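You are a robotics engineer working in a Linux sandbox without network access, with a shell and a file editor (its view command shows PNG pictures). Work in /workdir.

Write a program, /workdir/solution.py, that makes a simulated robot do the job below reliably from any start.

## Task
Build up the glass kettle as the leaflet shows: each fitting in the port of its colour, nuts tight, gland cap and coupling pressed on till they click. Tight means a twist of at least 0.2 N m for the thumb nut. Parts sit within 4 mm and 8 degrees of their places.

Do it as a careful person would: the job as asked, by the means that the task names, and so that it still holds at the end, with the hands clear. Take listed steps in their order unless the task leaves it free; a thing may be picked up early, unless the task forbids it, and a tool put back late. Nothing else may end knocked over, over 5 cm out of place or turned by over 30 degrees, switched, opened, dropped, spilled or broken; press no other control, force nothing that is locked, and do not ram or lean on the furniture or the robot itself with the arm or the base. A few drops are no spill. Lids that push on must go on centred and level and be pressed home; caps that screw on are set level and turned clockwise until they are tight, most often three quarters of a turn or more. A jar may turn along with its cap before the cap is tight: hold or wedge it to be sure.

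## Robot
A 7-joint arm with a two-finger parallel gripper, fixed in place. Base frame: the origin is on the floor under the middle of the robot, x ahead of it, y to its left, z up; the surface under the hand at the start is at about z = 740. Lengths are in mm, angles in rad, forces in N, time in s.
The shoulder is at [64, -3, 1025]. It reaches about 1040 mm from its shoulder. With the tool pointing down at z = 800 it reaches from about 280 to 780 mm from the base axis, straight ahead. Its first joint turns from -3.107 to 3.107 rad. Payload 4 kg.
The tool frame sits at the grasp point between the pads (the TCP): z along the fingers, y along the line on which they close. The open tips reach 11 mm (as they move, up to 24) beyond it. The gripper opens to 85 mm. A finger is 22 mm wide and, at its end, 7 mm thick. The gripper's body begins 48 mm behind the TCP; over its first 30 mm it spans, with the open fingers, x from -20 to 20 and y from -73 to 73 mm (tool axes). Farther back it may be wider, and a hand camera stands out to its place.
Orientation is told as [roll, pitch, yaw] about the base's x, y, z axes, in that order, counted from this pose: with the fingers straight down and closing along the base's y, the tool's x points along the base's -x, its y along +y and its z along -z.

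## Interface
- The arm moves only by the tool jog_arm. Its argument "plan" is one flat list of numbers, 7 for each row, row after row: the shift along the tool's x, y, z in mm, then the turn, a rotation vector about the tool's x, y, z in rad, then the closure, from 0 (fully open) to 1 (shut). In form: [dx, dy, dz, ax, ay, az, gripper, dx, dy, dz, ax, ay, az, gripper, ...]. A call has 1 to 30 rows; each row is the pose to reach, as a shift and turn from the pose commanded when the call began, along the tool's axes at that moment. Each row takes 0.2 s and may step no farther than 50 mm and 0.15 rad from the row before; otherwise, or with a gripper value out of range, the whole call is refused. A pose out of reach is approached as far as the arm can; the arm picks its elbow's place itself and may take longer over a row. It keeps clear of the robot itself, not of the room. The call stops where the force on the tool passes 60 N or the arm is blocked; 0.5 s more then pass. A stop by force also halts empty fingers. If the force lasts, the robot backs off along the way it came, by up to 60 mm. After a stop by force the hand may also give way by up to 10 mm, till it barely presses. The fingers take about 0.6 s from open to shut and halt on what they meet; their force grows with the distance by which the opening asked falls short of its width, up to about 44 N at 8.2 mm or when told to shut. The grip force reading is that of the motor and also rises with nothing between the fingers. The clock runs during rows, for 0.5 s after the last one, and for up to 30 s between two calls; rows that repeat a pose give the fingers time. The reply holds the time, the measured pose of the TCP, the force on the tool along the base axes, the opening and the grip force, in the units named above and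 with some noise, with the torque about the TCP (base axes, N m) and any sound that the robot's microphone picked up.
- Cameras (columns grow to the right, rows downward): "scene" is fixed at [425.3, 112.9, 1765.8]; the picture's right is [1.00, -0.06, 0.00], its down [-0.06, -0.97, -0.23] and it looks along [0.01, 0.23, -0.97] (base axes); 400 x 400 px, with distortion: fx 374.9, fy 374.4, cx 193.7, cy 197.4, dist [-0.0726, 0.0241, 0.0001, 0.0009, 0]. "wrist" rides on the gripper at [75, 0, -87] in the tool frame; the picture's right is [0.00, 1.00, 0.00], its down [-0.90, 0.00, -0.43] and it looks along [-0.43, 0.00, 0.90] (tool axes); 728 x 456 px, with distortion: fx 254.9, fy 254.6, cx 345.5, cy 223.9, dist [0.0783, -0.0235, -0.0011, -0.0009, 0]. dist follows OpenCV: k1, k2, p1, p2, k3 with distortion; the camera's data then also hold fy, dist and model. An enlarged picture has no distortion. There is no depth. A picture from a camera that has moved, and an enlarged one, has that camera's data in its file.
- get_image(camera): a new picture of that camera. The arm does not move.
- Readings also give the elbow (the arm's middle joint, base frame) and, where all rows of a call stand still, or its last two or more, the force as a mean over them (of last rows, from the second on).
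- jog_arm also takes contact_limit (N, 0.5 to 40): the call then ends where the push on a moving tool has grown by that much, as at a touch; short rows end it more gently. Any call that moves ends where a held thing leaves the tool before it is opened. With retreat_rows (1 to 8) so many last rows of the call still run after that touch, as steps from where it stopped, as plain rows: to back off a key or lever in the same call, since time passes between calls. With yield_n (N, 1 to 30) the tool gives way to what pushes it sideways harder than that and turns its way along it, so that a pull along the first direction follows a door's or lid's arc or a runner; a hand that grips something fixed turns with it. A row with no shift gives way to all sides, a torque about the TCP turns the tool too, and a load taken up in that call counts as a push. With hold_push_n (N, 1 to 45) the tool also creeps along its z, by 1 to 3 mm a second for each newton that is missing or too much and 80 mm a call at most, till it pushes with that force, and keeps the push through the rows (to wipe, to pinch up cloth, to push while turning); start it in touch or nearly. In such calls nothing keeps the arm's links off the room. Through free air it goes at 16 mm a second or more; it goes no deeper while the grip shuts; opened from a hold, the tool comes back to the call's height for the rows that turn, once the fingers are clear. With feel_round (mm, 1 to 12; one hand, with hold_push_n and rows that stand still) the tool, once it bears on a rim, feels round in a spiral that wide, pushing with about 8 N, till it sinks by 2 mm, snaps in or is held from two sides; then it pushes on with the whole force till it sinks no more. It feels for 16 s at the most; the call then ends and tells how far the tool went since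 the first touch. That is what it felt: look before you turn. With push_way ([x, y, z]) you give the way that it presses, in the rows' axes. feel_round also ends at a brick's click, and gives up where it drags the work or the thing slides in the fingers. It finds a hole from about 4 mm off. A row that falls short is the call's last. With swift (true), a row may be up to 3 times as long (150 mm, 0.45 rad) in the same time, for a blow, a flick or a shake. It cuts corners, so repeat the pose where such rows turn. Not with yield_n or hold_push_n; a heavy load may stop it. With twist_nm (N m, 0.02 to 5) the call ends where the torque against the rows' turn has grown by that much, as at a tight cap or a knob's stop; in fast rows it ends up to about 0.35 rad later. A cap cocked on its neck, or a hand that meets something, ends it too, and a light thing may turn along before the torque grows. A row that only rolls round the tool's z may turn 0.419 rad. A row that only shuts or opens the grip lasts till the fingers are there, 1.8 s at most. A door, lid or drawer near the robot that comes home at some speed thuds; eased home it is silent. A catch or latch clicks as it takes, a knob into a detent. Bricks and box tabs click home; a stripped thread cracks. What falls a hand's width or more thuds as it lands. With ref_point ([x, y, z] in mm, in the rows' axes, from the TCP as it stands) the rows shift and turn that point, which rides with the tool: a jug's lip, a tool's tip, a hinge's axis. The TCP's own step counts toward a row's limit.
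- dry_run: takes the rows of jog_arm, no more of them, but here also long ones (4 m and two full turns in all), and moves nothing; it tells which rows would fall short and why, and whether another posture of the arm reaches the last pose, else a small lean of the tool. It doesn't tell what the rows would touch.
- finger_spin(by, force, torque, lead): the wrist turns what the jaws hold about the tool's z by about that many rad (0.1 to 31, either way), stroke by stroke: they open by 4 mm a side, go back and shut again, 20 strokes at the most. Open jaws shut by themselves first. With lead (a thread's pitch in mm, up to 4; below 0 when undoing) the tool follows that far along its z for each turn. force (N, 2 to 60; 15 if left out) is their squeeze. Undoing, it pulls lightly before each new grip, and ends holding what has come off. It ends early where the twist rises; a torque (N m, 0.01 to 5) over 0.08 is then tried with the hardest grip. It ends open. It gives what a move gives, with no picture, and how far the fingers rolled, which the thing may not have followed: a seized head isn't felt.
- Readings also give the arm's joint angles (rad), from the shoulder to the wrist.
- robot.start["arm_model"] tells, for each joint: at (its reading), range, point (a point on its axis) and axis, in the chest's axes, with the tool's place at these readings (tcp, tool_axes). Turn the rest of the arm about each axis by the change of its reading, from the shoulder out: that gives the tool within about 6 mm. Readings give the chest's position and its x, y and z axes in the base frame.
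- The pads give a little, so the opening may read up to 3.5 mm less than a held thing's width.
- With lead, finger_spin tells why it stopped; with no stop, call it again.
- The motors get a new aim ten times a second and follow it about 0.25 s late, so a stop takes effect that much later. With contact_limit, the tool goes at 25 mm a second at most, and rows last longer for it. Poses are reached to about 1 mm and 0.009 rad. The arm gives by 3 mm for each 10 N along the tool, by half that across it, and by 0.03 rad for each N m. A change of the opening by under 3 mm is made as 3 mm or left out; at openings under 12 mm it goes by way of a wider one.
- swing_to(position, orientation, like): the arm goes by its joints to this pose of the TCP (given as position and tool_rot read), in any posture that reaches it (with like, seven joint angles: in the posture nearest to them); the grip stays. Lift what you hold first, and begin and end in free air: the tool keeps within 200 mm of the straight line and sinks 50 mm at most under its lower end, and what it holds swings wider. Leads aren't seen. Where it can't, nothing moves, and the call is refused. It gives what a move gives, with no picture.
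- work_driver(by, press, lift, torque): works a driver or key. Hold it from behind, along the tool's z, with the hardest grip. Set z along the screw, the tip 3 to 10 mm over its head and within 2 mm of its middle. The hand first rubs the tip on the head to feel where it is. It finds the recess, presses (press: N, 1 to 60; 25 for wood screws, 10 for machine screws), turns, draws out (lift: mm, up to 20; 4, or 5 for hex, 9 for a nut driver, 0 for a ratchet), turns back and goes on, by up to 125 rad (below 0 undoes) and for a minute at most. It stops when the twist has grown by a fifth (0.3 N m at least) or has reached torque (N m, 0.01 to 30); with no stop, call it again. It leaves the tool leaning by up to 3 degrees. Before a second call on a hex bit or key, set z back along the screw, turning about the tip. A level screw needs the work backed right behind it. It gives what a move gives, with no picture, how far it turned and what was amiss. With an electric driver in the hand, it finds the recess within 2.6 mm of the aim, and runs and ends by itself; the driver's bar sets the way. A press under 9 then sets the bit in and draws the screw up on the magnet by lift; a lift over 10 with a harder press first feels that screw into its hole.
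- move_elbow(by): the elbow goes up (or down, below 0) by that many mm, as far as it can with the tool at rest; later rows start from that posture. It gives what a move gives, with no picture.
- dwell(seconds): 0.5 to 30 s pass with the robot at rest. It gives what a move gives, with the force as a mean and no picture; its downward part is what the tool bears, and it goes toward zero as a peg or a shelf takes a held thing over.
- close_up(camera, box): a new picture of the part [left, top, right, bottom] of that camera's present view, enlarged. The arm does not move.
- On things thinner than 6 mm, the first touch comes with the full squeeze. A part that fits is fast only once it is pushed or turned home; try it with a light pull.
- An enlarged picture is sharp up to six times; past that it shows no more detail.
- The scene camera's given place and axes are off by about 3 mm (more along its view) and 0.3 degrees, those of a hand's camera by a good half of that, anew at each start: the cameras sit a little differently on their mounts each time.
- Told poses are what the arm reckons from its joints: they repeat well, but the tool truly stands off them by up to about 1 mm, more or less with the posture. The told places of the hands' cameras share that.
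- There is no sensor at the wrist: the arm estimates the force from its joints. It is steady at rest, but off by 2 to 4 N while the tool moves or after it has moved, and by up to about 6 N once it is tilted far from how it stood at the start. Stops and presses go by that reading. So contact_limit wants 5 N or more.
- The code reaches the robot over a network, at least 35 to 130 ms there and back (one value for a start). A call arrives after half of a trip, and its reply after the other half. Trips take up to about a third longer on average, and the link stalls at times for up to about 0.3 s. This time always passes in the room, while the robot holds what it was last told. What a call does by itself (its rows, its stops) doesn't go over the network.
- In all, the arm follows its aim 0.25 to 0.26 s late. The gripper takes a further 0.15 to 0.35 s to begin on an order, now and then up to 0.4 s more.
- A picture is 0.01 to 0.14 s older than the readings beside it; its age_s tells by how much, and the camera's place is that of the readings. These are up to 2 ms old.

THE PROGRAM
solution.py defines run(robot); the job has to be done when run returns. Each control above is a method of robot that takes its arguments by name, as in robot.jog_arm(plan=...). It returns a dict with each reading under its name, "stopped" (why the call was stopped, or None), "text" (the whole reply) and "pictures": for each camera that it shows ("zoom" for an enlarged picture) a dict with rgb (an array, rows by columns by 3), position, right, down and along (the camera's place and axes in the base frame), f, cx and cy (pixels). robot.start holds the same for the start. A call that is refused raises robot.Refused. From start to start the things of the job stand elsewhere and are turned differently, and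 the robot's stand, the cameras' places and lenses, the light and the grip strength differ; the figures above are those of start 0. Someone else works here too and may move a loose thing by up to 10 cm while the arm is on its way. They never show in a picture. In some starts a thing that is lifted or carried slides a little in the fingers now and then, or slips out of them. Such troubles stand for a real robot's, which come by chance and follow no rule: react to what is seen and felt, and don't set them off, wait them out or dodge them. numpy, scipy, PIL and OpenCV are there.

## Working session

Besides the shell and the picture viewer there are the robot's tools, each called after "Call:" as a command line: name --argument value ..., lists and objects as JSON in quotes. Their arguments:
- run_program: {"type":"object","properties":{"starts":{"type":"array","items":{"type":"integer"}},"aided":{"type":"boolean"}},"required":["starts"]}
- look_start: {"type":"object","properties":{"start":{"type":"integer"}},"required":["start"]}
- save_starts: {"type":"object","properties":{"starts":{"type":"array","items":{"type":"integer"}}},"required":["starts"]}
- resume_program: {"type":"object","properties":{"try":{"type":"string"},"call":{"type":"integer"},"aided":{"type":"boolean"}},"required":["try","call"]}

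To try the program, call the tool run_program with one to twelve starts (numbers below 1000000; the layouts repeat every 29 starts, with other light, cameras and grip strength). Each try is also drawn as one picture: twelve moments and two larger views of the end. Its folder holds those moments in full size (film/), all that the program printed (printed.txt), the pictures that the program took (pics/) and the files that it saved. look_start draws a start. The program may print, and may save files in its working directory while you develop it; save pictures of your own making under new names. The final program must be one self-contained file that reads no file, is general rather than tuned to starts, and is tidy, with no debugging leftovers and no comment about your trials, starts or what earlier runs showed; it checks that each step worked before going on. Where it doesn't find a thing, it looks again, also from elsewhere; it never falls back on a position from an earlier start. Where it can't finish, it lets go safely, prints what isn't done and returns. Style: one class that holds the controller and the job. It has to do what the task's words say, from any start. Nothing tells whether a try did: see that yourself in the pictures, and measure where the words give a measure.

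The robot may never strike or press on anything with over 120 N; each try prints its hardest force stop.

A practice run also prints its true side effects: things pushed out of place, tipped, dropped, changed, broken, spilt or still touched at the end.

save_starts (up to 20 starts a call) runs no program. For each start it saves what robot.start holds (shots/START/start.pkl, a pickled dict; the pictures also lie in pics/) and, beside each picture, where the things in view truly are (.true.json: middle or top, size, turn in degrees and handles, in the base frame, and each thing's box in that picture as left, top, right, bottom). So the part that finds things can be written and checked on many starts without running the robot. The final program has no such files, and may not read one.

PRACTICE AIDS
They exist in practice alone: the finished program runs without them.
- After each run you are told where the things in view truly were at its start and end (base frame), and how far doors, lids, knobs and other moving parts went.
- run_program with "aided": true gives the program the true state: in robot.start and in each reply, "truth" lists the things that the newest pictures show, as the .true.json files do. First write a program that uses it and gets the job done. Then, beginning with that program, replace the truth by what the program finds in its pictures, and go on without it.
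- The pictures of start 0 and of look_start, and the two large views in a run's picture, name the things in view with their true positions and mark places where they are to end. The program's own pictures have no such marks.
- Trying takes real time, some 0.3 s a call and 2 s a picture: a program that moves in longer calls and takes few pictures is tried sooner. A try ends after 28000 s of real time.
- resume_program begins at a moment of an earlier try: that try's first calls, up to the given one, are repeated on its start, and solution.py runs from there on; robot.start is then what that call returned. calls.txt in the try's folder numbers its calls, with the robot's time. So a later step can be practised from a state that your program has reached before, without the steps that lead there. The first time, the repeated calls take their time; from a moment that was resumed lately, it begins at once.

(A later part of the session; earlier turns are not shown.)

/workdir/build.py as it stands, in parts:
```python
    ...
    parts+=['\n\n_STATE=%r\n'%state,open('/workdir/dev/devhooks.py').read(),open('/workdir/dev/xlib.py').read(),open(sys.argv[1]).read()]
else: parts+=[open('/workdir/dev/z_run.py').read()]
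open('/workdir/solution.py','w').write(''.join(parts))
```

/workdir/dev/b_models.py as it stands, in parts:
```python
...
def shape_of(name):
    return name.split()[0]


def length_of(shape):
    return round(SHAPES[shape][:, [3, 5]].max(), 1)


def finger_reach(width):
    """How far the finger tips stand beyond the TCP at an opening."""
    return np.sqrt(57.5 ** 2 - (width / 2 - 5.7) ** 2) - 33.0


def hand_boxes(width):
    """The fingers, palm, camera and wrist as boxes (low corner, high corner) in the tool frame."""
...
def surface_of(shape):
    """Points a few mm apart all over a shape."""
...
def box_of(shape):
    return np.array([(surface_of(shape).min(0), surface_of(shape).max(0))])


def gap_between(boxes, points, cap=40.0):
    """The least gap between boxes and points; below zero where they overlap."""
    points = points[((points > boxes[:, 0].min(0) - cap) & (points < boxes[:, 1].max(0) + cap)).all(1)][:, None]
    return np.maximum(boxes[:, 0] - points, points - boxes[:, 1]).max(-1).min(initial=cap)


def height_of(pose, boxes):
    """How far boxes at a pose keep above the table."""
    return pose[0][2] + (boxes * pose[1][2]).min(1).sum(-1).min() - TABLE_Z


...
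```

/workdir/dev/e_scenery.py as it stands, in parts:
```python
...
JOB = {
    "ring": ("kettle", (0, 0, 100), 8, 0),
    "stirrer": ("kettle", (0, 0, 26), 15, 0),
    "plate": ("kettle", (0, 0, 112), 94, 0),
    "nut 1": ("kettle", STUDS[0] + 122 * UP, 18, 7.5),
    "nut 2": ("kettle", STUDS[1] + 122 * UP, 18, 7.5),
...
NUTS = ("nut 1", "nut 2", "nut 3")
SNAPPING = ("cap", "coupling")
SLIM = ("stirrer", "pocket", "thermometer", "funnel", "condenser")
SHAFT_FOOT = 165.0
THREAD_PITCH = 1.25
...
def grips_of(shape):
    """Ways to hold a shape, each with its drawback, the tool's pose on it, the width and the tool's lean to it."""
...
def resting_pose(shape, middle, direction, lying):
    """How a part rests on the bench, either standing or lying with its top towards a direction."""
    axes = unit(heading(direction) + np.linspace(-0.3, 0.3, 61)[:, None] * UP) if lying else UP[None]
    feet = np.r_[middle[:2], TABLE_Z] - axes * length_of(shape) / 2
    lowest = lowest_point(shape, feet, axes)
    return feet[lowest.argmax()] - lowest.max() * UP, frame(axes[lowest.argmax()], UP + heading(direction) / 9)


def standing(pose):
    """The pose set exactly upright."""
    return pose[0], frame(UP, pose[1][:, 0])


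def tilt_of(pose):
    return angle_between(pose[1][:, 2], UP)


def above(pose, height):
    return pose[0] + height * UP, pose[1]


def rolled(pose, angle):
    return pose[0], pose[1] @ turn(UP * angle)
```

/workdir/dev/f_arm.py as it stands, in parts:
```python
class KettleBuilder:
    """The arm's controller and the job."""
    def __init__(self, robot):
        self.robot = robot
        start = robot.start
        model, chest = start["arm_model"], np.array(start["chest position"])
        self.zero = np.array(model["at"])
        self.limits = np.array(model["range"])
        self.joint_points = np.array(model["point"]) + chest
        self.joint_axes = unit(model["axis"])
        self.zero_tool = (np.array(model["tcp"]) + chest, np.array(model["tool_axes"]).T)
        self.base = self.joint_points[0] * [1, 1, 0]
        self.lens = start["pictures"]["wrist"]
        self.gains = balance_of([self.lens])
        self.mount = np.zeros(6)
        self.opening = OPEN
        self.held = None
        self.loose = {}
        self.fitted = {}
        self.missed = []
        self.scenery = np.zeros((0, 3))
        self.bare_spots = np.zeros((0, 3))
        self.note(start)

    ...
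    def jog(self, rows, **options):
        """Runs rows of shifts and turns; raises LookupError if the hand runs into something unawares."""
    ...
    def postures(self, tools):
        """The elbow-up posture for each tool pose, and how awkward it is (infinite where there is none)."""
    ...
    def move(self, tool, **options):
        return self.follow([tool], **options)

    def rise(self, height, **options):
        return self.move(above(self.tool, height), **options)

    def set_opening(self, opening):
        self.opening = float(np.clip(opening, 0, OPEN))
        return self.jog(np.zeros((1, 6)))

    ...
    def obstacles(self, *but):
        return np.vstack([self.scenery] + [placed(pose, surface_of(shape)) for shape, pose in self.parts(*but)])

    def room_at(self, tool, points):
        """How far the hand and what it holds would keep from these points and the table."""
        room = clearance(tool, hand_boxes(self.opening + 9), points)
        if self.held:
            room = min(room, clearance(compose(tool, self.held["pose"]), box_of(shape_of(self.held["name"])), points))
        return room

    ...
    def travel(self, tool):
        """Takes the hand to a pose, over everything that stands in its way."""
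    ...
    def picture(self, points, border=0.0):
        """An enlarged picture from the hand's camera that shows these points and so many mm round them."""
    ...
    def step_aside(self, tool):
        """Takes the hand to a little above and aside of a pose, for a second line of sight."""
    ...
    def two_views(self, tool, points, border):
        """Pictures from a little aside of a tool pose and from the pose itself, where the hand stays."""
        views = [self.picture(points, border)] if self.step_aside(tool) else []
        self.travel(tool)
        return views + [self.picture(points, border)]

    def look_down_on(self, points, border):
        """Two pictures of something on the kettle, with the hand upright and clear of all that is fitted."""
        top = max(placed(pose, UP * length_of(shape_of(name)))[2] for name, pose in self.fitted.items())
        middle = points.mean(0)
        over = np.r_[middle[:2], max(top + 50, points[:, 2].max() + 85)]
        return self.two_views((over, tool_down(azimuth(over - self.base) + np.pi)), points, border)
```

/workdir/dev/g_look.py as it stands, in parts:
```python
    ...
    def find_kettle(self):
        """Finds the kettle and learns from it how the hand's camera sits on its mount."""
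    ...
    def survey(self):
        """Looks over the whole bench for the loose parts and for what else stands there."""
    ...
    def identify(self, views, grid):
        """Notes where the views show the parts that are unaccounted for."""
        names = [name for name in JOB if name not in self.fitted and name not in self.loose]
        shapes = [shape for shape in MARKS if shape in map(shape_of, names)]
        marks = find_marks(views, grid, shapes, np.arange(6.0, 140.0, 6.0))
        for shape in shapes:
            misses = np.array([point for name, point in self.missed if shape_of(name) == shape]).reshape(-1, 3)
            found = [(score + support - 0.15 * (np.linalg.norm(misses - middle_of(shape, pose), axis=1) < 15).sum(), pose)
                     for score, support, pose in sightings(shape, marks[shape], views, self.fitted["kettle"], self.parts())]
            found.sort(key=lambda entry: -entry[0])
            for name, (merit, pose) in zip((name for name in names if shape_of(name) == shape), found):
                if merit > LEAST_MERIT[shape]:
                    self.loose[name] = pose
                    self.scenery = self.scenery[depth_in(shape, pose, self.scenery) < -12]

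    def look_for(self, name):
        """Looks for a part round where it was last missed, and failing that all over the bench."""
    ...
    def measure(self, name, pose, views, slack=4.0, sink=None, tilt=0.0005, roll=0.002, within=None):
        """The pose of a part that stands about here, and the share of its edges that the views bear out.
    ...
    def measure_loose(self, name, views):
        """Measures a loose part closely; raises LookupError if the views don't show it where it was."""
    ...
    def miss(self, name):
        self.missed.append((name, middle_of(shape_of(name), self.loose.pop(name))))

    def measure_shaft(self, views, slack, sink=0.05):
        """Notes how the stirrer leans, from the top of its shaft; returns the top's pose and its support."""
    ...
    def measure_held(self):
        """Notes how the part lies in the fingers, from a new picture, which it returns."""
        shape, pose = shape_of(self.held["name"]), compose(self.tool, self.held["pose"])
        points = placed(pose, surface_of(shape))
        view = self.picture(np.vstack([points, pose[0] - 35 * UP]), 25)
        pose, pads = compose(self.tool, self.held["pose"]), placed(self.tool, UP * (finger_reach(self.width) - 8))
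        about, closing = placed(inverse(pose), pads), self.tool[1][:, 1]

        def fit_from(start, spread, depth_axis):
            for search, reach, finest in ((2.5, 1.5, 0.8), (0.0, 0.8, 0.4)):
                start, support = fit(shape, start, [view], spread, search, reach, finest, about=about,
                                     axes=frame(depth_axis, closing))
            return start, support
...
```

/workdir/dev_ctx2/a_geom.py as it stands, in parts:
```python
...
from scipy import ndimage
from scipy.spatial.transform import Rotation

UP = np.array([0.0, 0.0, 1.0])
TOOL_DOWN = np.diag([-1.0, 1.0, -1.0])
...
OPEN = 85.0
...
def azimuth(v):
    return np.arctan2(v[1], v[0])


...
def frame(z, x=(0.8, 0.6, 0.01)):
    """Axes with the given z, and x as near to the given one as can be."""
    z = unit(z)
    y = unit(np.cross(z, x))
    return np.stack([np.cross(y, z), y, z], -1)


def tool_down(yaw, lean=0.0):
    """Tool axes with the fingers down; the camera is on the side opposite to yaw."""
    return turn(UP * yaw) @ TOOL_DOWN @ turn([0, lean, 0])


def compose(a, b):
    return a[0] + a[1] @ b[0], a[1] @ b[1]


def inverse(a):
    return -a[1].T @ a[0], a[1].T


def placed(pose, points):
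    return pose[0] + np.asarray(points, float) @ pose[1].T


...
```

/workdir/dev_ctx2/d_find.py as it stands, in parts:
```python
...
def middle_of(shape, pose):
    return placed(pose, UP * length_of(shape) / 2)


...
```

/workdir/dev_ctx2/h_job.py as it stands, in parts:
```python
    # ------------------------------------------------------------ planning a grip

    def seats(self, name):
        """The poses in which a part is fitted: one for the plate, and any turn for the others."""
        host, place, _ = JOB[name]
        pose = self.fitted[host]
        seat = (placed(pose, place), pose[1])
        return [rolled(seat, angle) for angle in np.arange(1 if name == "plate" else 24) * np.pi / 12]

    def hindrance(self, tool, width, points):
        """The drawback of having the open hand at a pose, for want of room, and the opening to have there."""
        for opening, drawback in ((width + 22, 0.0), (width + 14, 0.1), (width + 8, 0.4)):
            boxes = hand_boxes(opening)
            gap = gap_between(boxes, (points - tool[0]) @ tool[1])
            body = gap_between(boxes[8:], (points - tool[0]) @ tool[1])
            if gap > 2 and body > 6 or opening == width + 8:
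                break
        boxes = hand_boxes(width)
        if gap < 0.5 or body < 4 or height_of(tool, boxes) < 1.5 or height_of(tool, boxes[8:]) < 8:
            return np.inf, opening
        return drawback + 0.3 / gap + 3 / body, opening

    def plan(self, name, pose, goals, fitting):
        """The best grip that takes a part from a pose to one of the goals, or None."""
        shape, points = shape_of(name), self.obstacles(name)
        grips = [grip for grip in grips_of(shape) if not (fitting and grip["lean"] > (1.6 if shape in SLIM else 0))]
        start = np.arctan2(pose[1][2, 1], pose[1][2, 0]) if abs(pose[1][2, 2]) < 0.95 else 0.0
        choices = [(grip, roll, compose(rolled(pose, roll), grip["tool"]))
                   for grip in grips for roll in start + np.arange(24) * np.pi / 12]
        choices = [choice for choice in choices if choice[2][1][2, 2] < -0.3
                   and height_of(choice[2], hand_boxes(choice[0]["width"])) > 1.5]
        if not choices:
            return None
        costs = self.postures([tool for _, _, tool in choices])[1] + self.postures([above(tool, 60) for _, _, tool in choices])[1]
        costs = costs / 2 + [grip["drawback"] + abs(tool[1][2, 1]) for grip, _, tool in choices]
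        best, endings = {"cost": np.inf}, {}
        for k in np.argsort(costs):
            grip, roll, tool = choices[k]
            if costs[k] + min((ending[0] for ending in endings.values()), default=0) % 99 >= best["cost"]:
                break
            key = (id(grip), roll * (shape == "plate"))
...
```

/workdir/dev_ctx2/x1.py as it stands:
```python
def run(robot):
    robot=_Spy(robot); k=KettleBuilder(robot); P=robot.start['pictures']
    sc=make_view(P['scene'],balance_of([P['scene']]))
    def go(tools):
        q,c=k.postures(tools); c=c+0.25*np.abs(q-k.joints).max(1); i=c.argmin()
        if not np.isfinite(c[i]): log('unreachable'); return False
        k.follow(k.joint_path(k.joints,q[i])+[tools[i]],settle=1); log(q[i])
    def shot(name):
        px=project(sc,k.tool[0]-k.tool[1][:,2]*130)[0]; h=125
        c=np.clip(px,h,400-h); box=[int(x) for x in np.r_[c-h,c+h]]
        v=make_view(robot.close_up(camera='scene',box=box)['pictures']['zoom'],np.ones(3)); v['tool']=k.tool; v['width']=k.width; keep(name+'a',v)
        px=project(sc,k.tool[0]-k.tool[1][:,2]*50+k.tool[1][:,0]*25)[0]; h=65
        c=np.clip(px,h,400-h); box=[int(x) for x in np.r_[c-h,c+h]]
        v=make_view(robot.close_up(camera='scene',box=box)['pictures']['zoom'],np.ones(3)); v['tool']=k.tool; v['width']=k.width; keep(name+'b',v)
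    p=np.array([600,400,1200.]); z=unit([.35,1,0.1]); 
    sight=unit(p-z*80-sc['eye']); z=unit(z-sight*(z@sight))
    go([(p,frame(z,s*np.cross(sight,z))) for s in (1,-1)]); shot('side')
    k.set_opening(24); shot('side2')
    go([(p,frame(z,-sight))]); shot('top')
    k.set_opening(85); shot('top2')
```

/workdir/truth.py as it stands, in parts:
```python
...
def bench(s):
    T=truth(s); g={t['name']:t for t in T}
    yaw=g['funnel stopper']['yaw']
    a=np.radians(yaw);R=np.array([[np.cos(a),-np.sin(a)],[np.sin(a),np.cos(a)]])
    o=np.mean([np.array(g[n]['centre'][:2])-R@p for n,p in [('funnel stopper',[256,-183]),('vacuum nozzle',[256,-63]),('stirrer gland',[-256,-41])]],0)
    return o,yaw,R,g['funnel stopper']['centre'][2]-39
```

```bash
cd /workdir; python3 - <<'E'
s=open('dev/h_job.py').read()
s='''    # ------------------------------------------------------------ planning a grip

    def seat_of(self, name):
        """The pose in which a part is fitted."""
        host, place = JOB[name][:2]
        return placed(self.fitted[host], place), self.fitted["kettle"][1]

    def hindrance(self, tool, width, points):
        """The drawback of coming down to a pose with the open hand, for want of room, and the opening to have."""
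        shut = hand_boxes(width)
        if height_of(tool, shut) > 1.5 and height_of(tool, shut[8:]) > 8:
            local = (points - tool[0]) @ tool[1]
            for opening, drawback in ((width + 22, 0.0), (width + 14, 0.1), (width + 8, 0.4)):
                boxes = hand_boxes(opening)
                gap, body = gap_between(boxes, local), gap_between(boxes[8:], local)
                if body < 4:
                    break
                if gap > (0.5 if drawback > 0.1 else 2.5):
                    if any(gap_between(boxes, local - height * tool[1][2]) < 0.5 for height in (20, 45)):
                        continue
                    return drawback + 0.3 / gap + 3 / body, opening
        return np.inf, OPEN

    def plan(self, name, goals, way, ignoring=None):
        """The best grip that takes a loose part to one of the goals from so far above it, or None."""
        shape, pose, points = shape_of(name), self.loose[name], self.obstacles(name, ignoring)
        start = np.arctan2(pose[1][2, 1], pose[1][2, 0]) if abs(pose[1][2, 2]) < 0.95 else 0.0
        rolls = [(roll, rolled(pose, roll)) for roll in start + np.arange(24) * np.pi / 12]
        choices = []
        for grip in grips_of(shape):
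            if any(compose(goal, grip["tool"])[1][2, 2] < 0.05 for goal in goals[:1]):
                boxes, tools = hand_boxes(grip["width"]), [(roll, compose(at, grip["tool"])) for roll, at in rolls]
                choices += [(grip, roll, tool) for roll, tool in tools if tool[1][2, 2] < -0.3 and height_of(tool, boxes) > 1.5]
        if not choices:
            return None
        costs = self.awkwardness([tool for _, _, tool in choices], 60)
        costs += [grip["drawback"] + abs(tool[1][2, 1]) + 0.3 * (1 + tool[1][2, 2]) for grip, _, tool in choices]
        costs += self.random.uniform(0, 0.2 * self.setbacks, len(costs))
        best, endings = {"cost": np.inf}, {}
        for k in np.argsort(costs):
            grip, roll, tool = choices[k]
            if costs[k] + 0.25 >= best["cost"]:
                break
            key = (id(grip), roll * (len(goals) == 1))
            if key in endings and costs[k] + endings[key][0] >= best["cost"]:
                continue
            hindrance, opening = self.hindrance(tool, grip["width"], points)
            if costs[k] + hindrance >= best["cost"]:
                continue
            if key not in endings:
                endings[key] = self.ending(grip, [rolled(goal, key[1]) for goal in goals], way, points)
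            cost = costs[k] + hindrance + endings[key][0]
            if cost < best["cost"]:
                best = {"cost": cost, "on": compose(rolled((np.zeros(3), np.eye(3)), roll), grip["tool"]),
                        "width": grip["width"], "opening": opening, **endings[key][1]}
        return best if "on" in best else None

    def awkwardness(self, tools, height):
        """How awkward each tool pose and the one so far above it are for the arm."""
        return self.postures(tools + [above(tool, height) for tool in tools])[1].reshape(2, -1).mean(0)

    def ending(self, grip, goals, way, points):
        """The drawback and the details of the best way to bring a part in this grip to one of the goals."""
        tools = [compose(goal, grip["tool"]) for goal in goals]
        costs = self.awkwardness(tools, way + 70) + self.random.uniform(0, 0.2 * self.setbacks, len(tools))
        best = (np.inf, {})
        for short in (0, 4, 8, 12) if way > 20 and grip["lean"] else (0,):
            for k in np.argsort(costs):
                if costs[k] + 0.04 * short + 0.1 >= best[0]:
                    break
                hindrance, opening = self.hindrance(above(tools[k], short), grip["width"], points)
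                if costs[k] + 0.04 * short + hindrance < best[0]:
                    best = (costs[k] + 0.04 * short + hindrance,
                            {"goal": goals[k], "end": tools[k], "short": short, "release": opening})
        return best

    def plan_fitting(self, name, ignoring=None):
        seats = [rolled(self.seat_of(name), angle) for angle in np.arange(1 if name == "plate" else 24) * np.pi / 12]
        return self.plan(name, seats, JOB[name][2], ignoring)

    def plan_laying(self, name):
        """A plan that lays a loose part on a free spot within easy reach, or None."""
        shape, points = shape_of(name), np.vstack([self.obstacles(name), self.loose[name][0]])
        spots = self.bare_spots[np.linalg.norm(self.bare_spots - self.fitted["kettle"][0], axis=1) < 330]
        room = cKDTree(points[:, :2]).query(spots[:, :2])[0]
        merit = np.minimum(room, 110) - 0.4 * np.maximum(np.abs(np.linalg.norm((spots - self.base)[:, :2], axis=1) - 500) - 80, 0)
        for lying in (True,) if shape in SLIM else (False, True):
            for spot in spots[np.argsort(-merit)[:20:5]]:
                goals = [resting_pose(shape, spot, direction, lying) for direction in np.arange(16) * np.pi / 8]
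                goals = [goal for goal in goals if gap_between(box_of(shape), placed(inverse(goal), points)) > 12]
                plan = goals and self.plan(name, goals, 0)
                if plan:
                    return plan

    def lying_on(self, name):
        """The loose parts that lie on this one or stand within it."""
        own = placed(self.loose[name], surface_of(shape_of(name)))
        if name == "ring":
            own = np.vstack([own, (own + self.loose[name][0]) / 2, self.loose[name][0]])
        tree, others = cKDTree(own[:, :2]), []
        for other, pose in self.loose.items():
            points = placed(pose, surface_of(shape_of(other)))
            distance, nearest = tree.query(points[:, :2])
            close = distance < 3
            if other != name and close.sum() > 3 and np.mean(points[close, 2] - own[nearest[close], 2]) > 3:
                others.append(other)
        return others

    # ------------------------------------------------------------ taking and laying down

    def take(self, name, plan):
        """Measures a loose part closely and picks it up."""
        expected = self.loose[name]
        self.opening = plan["opening"]
        outline = placed(expected, surface_of(shape_of(name)))
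        self.measure_loose(name, self.two_views(above(compose(expected, plan["on"]), 65), outline, 20))
        pose = self.loose[name]
        tool = compose(pose, plan["on"])
        lift = max(1.6 - height_of(tool, hand_boxes(plan["width"])), 0)
        tool = above(tool, lift)
        if lift > 2 or not np.isfinite(self.hindrance(tool, plan["width"] - 2, self.obstacles(name))[0]):
            raise LookupError(f"the {name} needs another grip")
        self.move(above(tool, 35))
        if self.lower(tool, (10, 0)) > 3:
            self.miss(name)
            raise LookupError(f"the fingers can't get round the {name}")
        self.set_opening(plan["width"] - 9)
        if not -4 < self.width - plan["width"] < 2.5:
            self.miss(name)
            raise LookupError(f"the fingers missed the {name}")
        origin, axes = compose(inverse(self.tool), self.loose.pop(name))
        planned = inverse(plan["on"])
        axes = frame(axes[:, 2] * [1, 0, 1], axes[:, 0])
        self.held = {"name": name, "pose": (np.array([origin[0], planned[0][1], origin[2]]), axes), "width": self.width,
                     "from": pose, "opening": plan["opening"]}
        self.rise(40, step=10)

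    def lower(self, tool, heights):
        """Takes the hand down through these heights over a pose until it touches; returns the height that is left."""
        left = self.tool[0][2] - tool[0][2]
        for height in heights:
            while left > height + 1:
                before = left
                stopped = self.move(above(tool, height), step=5, contact_limit=7.0)["stopped"]
                left = self.tool[0][2] - tool[0][2]
                if not stopped:
                    break
                if before - left < 2:
                    return left
        return left

    def tool_for(self, goal, near):
        """The tool's pose, turned about like the one near, that puts the held part at a goal."""
        own = near[1] @ self.held["pose"][1]
        axes = goal[1] if self.held["name"] == "plate" else frame(goal[1][:, 2], own[:, 0])
        return compose((goal[0], axes), inverse(self.held["pose"]))

    def let_go(self, opening):
        """Opens the fingers and draws them back."""
        self.held = None
        self.set_opening(opening)
        self.move((placed(self.tool, -35 * UP), self.tool[1]), step=10)

    def lay_down(self, goal, near, opening):
        """Lays the held part down at a pose on the bench."""
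        tool = self.tool_for(goal, near)
        self.travel(above(tool, 45))
        self.lower(tool, (8, -2))
        self.loose[self.held["name"]] = compose(self.tool, self.held["pose"])
        self.let_go(opening)

    def lay_aside(self, name):
        """Moves a loose part to a free spot; returns whether there was a way to."""
        plan = self.plan_laying(name)
        if plan:
            self.take(name, plan)
            self.lay_down(plan["goal"], plan["end"], plan["release"])
        return bool(plan)

    def make_way_for(self, name):
        """Helps a part that no grip takes to its seat: moves it, or a neighbour, or looks at it anew."""
        if self.lay_aside(name):
            return
        middle = middle_of(shape_of(name), self.loose[name])
        distances = {other: np.linalg.norm(middle_of(shape_of(other), pose) - middle) for other, pose in self.loose.items()}
        for other in sorted(distances, key=distances.get)[1:4]:
            if self.plan_fitting(name, ignoring=other) and self.lay_aside(other):
                return
        self.scenery = self.scenery[np.linalg.norm(self.scenery - middle, axis=1) > 15 * self.setbacks]
        self.miss(name)
        raise LookupError(f"there is no way to take the {name}")

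    # ------------------------------------------------------------ fitting

    def line_up(self, name, plan):
        """Brings the held part over its seat and measures both.

        Returns the seat, and how far aside of it the way in begins.
        """
        shape, (host, place, way, _) = shape_of(name), JOB[name]
        seat, views = self.seat_of(name), []
        if self.step_aside(above(plan["end"], way + 28)):
            views.append(self.picture(seat[0] + way * UP, 100 if host == "kettle" and shape != "nut" else 60))
            self.measure_held()
        self.travel(above(self.tool_for(seat, plan["end"]), way + 28))
        if not views:
            self.measure_held()
        views.append(self.picture(seat[0] + way * UP, 100 if host == "kettle" and shape != "nut" else 60))
        if shape == "nut":
            seat, support = self.measure("stud", seat, views, 1.5, 0.05, within="kettle")
        elif shape == "coupling":
            seat, support = self.measure_shaft(views, 2.0)
        else:
            pose, support = self.measure(host, self.fitted[host], views, 2.0, 0.5)
            seat = (placed(pose, place), pose[1] if shape == "plate" else seat[1])
        if support < 0.2:
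            raise LookupError(f"the {host} isn't where it was")
        if shape == "gland":
            self.measure_shaft(views, 4.0)
        entry = placed(self.fitted["stirrer"], 180 * UP) if shape in ("plate", "gland") else seat[0]
        return standing(seat), (entry - seat[0]) * [1, 1, 0]

    def insert(self, name, plan):
        """Lowers the held part into its seat, feeling for the way in if it catches; returns whether it got there."""
        way, rest = JOB[name][2:]
        seat, aside = self.line_up(name, plan)
        tool, end = self.tool_for(seat, plan["end"]), rest + plan["short"]
        start = (tool[0] + aside, tool[1])
        self.move(above(start, way + 12))
        for feeling in (False, True, True):
            if feeling:
                self.jog(np.zeros((1, 6)), hold_push_n=14.0, feel_round=4.0, push_way=(-self.tool[1][2]).tolist())
                start = (np.r_[self.tool[0][:2], tool[0][2]], tool[1])
                tool = tool if aside.any() and self.tool[0][2] > tool[0][2] + way - 15 else start
            if self.lower(start, (way + 3, way - 5)) < way - 3 or not aside.any():
                if self.lower(tool, (max(way - 15, end + 5), end + 5, end - 4 * (not plan["short"]))) < end + 3:
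                    return True
        self.rise(way + 20 - self.tool[0][2] + tool[0][2], step=8)
        return False

    def press(self, name, forces):
        """Presses on a fitted part with the finger tips, harder and harder until it snaps home."""
        top = placed(self.fitted[name], length_of(name) * UP)
        self.opening = 13.0 if name in ("gland", "cap") else 0.0
        points, yaw = self.obstacles(name, "stirrer"), azimuth(top - self.base) + np.pi
        tools = [(top + finger_reach(self.opening) * UP, tool_down(yaw + angle)) for angle in np.linspace(-1.6, 1.6, 13)]
        costs = self.awkwardness(tools, 50) + [3 / max(self.room_at(above(tool, -5), points), 0.1) for tool in tools]
        tool = tools[np.argmin(costs + 0.05 * np.abs(np.arange(13) - 6))]
        self.travel(above(tool, 40))
        self.lower(tool, (26, 5, -8))
        for force in forces:
            if force > 45:
                reply = self.jog([(0, 0, 0.3 * (force - 45), 0, 0, 0)] * 3, swift=False)
            else:
                reply = self.jog(np.zeros((5, 6)), hold_push_n=force)
            if reply.get("heard"):
                break
        self.rise(45, step=10)

    def check(self, name, height=0.0):
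        """Measures a part that should stand so high over its seat; returns by how much more it stands, or None."""
        shape, seat = shape_of(name), self.seat_of(name)
        expected = above(seat, height)
        outline = placed(expected, surface_of(shape))
        views = self.look_down_on(outline[outline[:, 2] > self.fitted["kettle"][0][2] + 95], 20)
        if shape == "stirrer":
            self.fitted[name] = seat
            top, support = self.measure_shaft(views, 11.0, 0.5)
            return top[0][2] - seat[0][2] - SHAFT_FOOT if support > 0.35 else None
        tilt = 0.03 if shape in ("ring", "plate", "funnel", "condenser") else 0.0005
        pose, support = self.measure(name, expected, views, 2.0, 5.0, tilt)
        if support < 0.35 or np.linalg.norm((pose[0] - seat[0])[:2]) > 3.5 or tilt_of(pose) > 0.06:
            return None
        self.fitted[name] = pose
        if shape == "plate":
            self.measure_shaft(views, 5.0)
        return pose[0][2] - expected[0][2]

    def fit_part(self, name):
        """Makes one attempt to get a part into its seat, or clears the way for one."""
        if name not in self.loose:
            self.look_for(name)
        if any(self.lay_aside(other) for other in self.lying_on(name)):
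            return
        plan = self.plan_fitting(name)
        if not plan:
            return self.make_way_for(name)
        self.take(name, plan)
        if not (self.insert(name, plan) or self.insert(name, plan)):
            raise LookupError(f"the {name} doesn't go in")
        self.fitted[name] = compose(self.tool, self.held["pose"])
        self.let_go(plan["release"])
        if name in SNAPPING:
            self.press(name, (15.0, 25.0, 35.0, 45.0, 53.0))
        height = JOB[name][3] * (name in NUTS)
        proud = self.check(name, height)
        if proud is not None and proud > 2.5 and name not in ("ring", "stirrer", "plate") + NUTS:
            self.press(name, (15.0, 25.0, 35.0, 45.0, 53.0) if name in SNAPPING else (12.0, 20.0))
            proud = self.check(name)
        if proud is None or abs(proud) > 3:
            self.loose[name] = self.fitted.pop(name)
            raise LookupError(f"the {name} doesn't sit in its place")

    def screw(self, name, most, twist=0.3):
        """Turns a nut clockwise by at most an angle; returns whether it came to resist with this twist (N m)."""
        foot, lowest = self.fitted[name][0], self.seat_of(name)[0][2]
        self.opening = 36.0
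        tool = (foot + 29.5 * UP, tool_down(azimuth(foot - self.base) + np.pi))
        self.travel(above(tool, 30))
        self.lower(tool, (0,))
        stopped = None
        while most > 0.1 and not stopped:
            self.roll(self.joints[6] - 2.0)
            self.move((foot + 29.5 * UP, standing((foot, self.tool[1] @ TOOL_DOWN))[1] @ TOOL_DOWN))
            self.set_opening(15)
            if abs(self.width - 25.5) > 3:
                raise RuntimeError(f"the {name} isn't on its stud")
            angle = min(most, 4.0)
            advance = min(angle * THREAD_PITCH / (2 * np.pi), max(foot[2] - lowest, 0))
            stopped = self.roll(angle, advance, twist_nm=twist)["stopped"]
            foot, most = foot - advance * UP, most - angle
            self.set_opening(36)
        self.fitted[name] = (foot, self.fitted[name][1])
        self.rise(35, step=15)
        return bool(stopped)

    def tighten_nuts(self):
        """Runs all nuts down onto the plate, then tightens them in turn, twice round."""
        for name in NUTS:
            left = self.fitted[name][0][2] - self.seat_of(name)[0][2]
            self.screw(name, (left - 0.6) / THREAD_PITCH * 2 * np.pi)
        for most in (20.0, 8.0):
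            for name in NUTS:
                if not (self.screw(name, most) or self.screw(name, 8.0, 0.22)):
                    raise RuntimeError(f"the {name} doesn't come tight")
        for name in NUTS:
            proud = self.check(name)
            if proud is None or proud > 2.5:
                raise RuntimeError(f"the {name} isn't down on the plate")

    # ------------------------------------------------------------ the job

    def recover(self):
        """After a setback: puts back what the hand holds, and draws it clear."""
        if self.held:
            self.lay_down(self.held["from"], compose(self.held["from"], inverse(self.held["pose"])), self.held["opening"])
        else:
            self.set_opening(max(self.width + 8, 40))
            self.rise(40, contact_limit=15.0)

    def complete(self, name):
        """Fits a part, trying again after setbacks."""
        self.setbacks, troubled = 0, False
        for _ in range(10):
            try:
                if troubled:
                    self.recover()
                troubled = False
                self.fit_part(name)
            except LookupError as setback:
                print(f"Trying again: {setback}.")
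                self.setbacks, troubled = self.setbacks + 1, True
            if name in self.fitted:
                return
        raise RuntimeError(f"the {name} can't be fitted")

    def build(self):
        try:
            self.find_kettle()
            self.survey()
            for name in JOB:
                self.complete(name)
                if name == NUTS[-1]:
                    self.tighten_nuts()
            print("The kettle is built up.")
        except (RuntimeError, LookupError, self.robot.Refused) as trouble:
            print(f"Stopped: {trouble}. Not fitted: {', '.join(name for name in JOB if name not in self.fitted)}.")
            self.recover()
        self.rise(60, contact_limit=15.0)
'''
open('dev/h_job.py','w').write(s)
open('dev/z_run.py','w').write('''

def run(robot):
    KettleBuilder(robot).build()
''')
def sub(f,a,b,n=1):
    s=open(f).read(); assert s.count(a)>=1,(f,a); open(f,'w').write(s.replace(a,b) if n==0 else s.replace(a,b,n))
sub('dev/a_geom.py','from scipy.spatial.transform','from scipy.spatial import cKDTree\nfrom scipy.spatial.transform')
sub('dev/f_arm.py','''        self.missed = []
''','''        self.missed = []
        self.setbacks = 0
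        self.random = np.random.default_rng(0)
''')
sub('dev/e_scenery.py','''"ring": ("kettle", (0, 0, 100), 8, 0),
    "stirrer": ("kettle", (0, 0, 26), 15, 0),''','''"ring": ("kettle", (0, 0, 100), 24, 0),
    "stirrer": ("kettle", (0, 0, 26), 90, 0),''')
sub('dev/g_look.py','LEAST_MERIT[shape]','0.85')
sub('dev/g_look.py','0.15 * (np.linalg','0.25 * (np.linalg')
sub('dev/g_look.py','''from a new picture, which it returns."""''','''from a new picture."""''')
sub('dev/g_look.py','''        view = self.picture(np.vstack([points, pose[0] - 35 * UP]), 25)''','''        view = self.picture(np.vstack([points, pose[0] - 15 * UP]), 20)''')
sub('dev/g_look.py','''best)
        return view
''','''best)
''')
E
cat /tmp/t4.txt | tail -8
```

```text
0 25s plate .62+.74(1,0)|.62+.21; ring .62+.88(1,1)|.62+.08; coupl .91+.85(0,0)|.66+.42; stopp .93+.83(1,0)|.65+.37; nozzl .75+.77(2,0)|.62+.38; nut .94+.88(0,0),.92+.86(1,0),.90+.88(1,0)|.58+.52; funne .61+.65(1,0)|.26+.21; pocke .86+.68(2,3)|.31+.29; conde .55+.62(4,0)|.31+.25; stirr .72+.59(3,2)|.57+.39; therm .83+.65(1,2)|.81+.39; cap .88+.60(1,0)|.74+.51; gland .42+.61(0,0)|.38+.47
2 23s plate .62+.71(2,0)|.62+.21; ring .62+.87(1,1)|.62+.12; coupl 1.00+.84(1,0)|.77+.31; stopp .93+.80(1,0)|.77+.41; nozzl .76+.72(1,0)|.60+.34; nut .88+.85(1,0),.83+.71(1,0),.62+.51(1,0)|.61+.50; funne .60+.52(1,1)|.34+.11; pocke .85+.67(2,0)|.39+.27; conde .51+.48(3,0)|.34+.25; !!stirr .43+.25(80,90)|.55+.23; therm .81+.53(1,1)|.81+.38; cap .86+.55(2,0)|.61+.40; gland .47+.59(1,0)|.47+.27
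3 24s plate .62+.75(1,0)|.62+.20; ring .62+.85(1,1)|.62+.10; coupl 1.01+.69(0,1)|.82+.35; stopp .93+.82(0,0)|.77+.39; nozzl .73+.69(1,0)|.59+.28; nut .96+.82(1,0),.87+.81(1,0),.91+.72(1,0)|.62+.48; funne .72+.58(1,1)|.42+.15; pocke .85+.66(2,1)|.34+.49; conde .59+.60(3,0)|.32+.22; stirr .66+.45(4,1)|.60+.28; therm .73+.58(2,2)|.89+.30; cap .94+.48(1,0)|.73+.41; gland .47+.54(1,0)|.57+.22
4 24s plate .62+.79(1,0)|.62+.21; ring .62+.87(1,0)|.62+.08; coupl 1.03+.83(1,0)|.86+.36; stopp .95+.86(1,0)|.73+.48; nozzl .77+.79(1,0)|.57+.33; nut .95+.90(1,0),.98+.84(1,0),.95+.87(2,0)|.65+.49; funne .70+.72(2,1)|.45+.52; pocke .84+.69(3,1)|.41+.32; conde .53+.58(2,2)|.37+.25; stirr .57+.45(3,1)|.57+.41; therm .78+.68(1,3)|.86+.35; !!cap .78+.43(5,85)|.67+.47; gland .51+.68(1,0)|.56+.34
8 24s plate .62+.68(3,0)|.62+.21; ring .62+.86(2,0)|.62+.09; coupl 1.02+.84(2,0)|.73+.52; stopp .94+.86(1,0)|.79+.42; nozzl .76+.77(3,0)|.57+.27; nut .96+.89(2,0),.95+.77(2,0),.89+.76(3,0)|.59+.55; funne .55+.66(1,0)|.25+.19; pocke .54+.75(3,1)|.26+.46; conde .65+.49(4,0)|.28+.29; stirr .70+.50(2,3)|.58+.29; !!therm .47+.30(408,101)|.65+.35; !!cap .91+.51(2,103)|.58+.44; gland .46+.60(2,0)|.48+.37
9 24s plate .62+.74(2,0)|.62+.10; ring .62+.83(1,0)|.62+.09; coupl .92+.82(2,0)|.84+.34; stopp .97+.89(1,0)|.79+.42; nozzl .77+.84(2,0)|.56+.34; nut .99+.91(1,0),.95+.88(2,0),.92+.89(2,0)|.64+.60; funne .68+.71(2,0)|.27+.16; pocke .84+.78(2,1)|.37+.25; conde .61+.65(5,0)|.36+.27; stirr .57+.54(5,2)|.65+.10; therm .71+.66(1,2)|.88+.24; cap .93+.72(2,0)|.73+.55; gland .51+.68(2,0)|.60+.25
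```

```bash
cd /workdir && ls && wc -l dev/*.py solution.py && tail -3 /tmp/mem.log
```

```text
L
build.py
dev
dev_ctx2
mont.py
pics
runs
shots
solution.py
start0
truth.py
zm.py
    88 dev/a_geom.py
   121 dev/b_models.py
   106 dev/base0.py
    46 dev/bundle.py
   321 dev/c_vision.py
   216 dev/d_find.py
    33 dev/dbg.py
    80 dev/devhooks.py
   159 dev/e_scenery.py
   255 dev/f_arm.py
   158 dev/g_look.py
   381 dev/h_job.py
    36 dev/meas.py
    10 dev/show.py
    31 dev/t1.py
    33 dev/t2.py
    10 dev/t3.py
    16 dev/t4.py
    15 dev/t5.py
    26 dev/t6.py
    20 dev/x1.py
    36 dev/x2.py
    20 dev/x3.py
     4 dev/x4.py
    13 dev/x5.py
     0 dev/xlib.py
     4 dev/z_run.py
  1795 solution.py
  4033 total
17:03:44 Mem:            3984         290        3715          13         199        3694 0.09 0.41 0.25 2/125 4058
17:04:04 Mem:            3984         270        3760          13         155        3714 0.06 0.38 0.24 2/125 4064
17:04:24 Mem:            3984         236        3827          13          88        3748 0.04 0.36 0.24 1/125 4070
```

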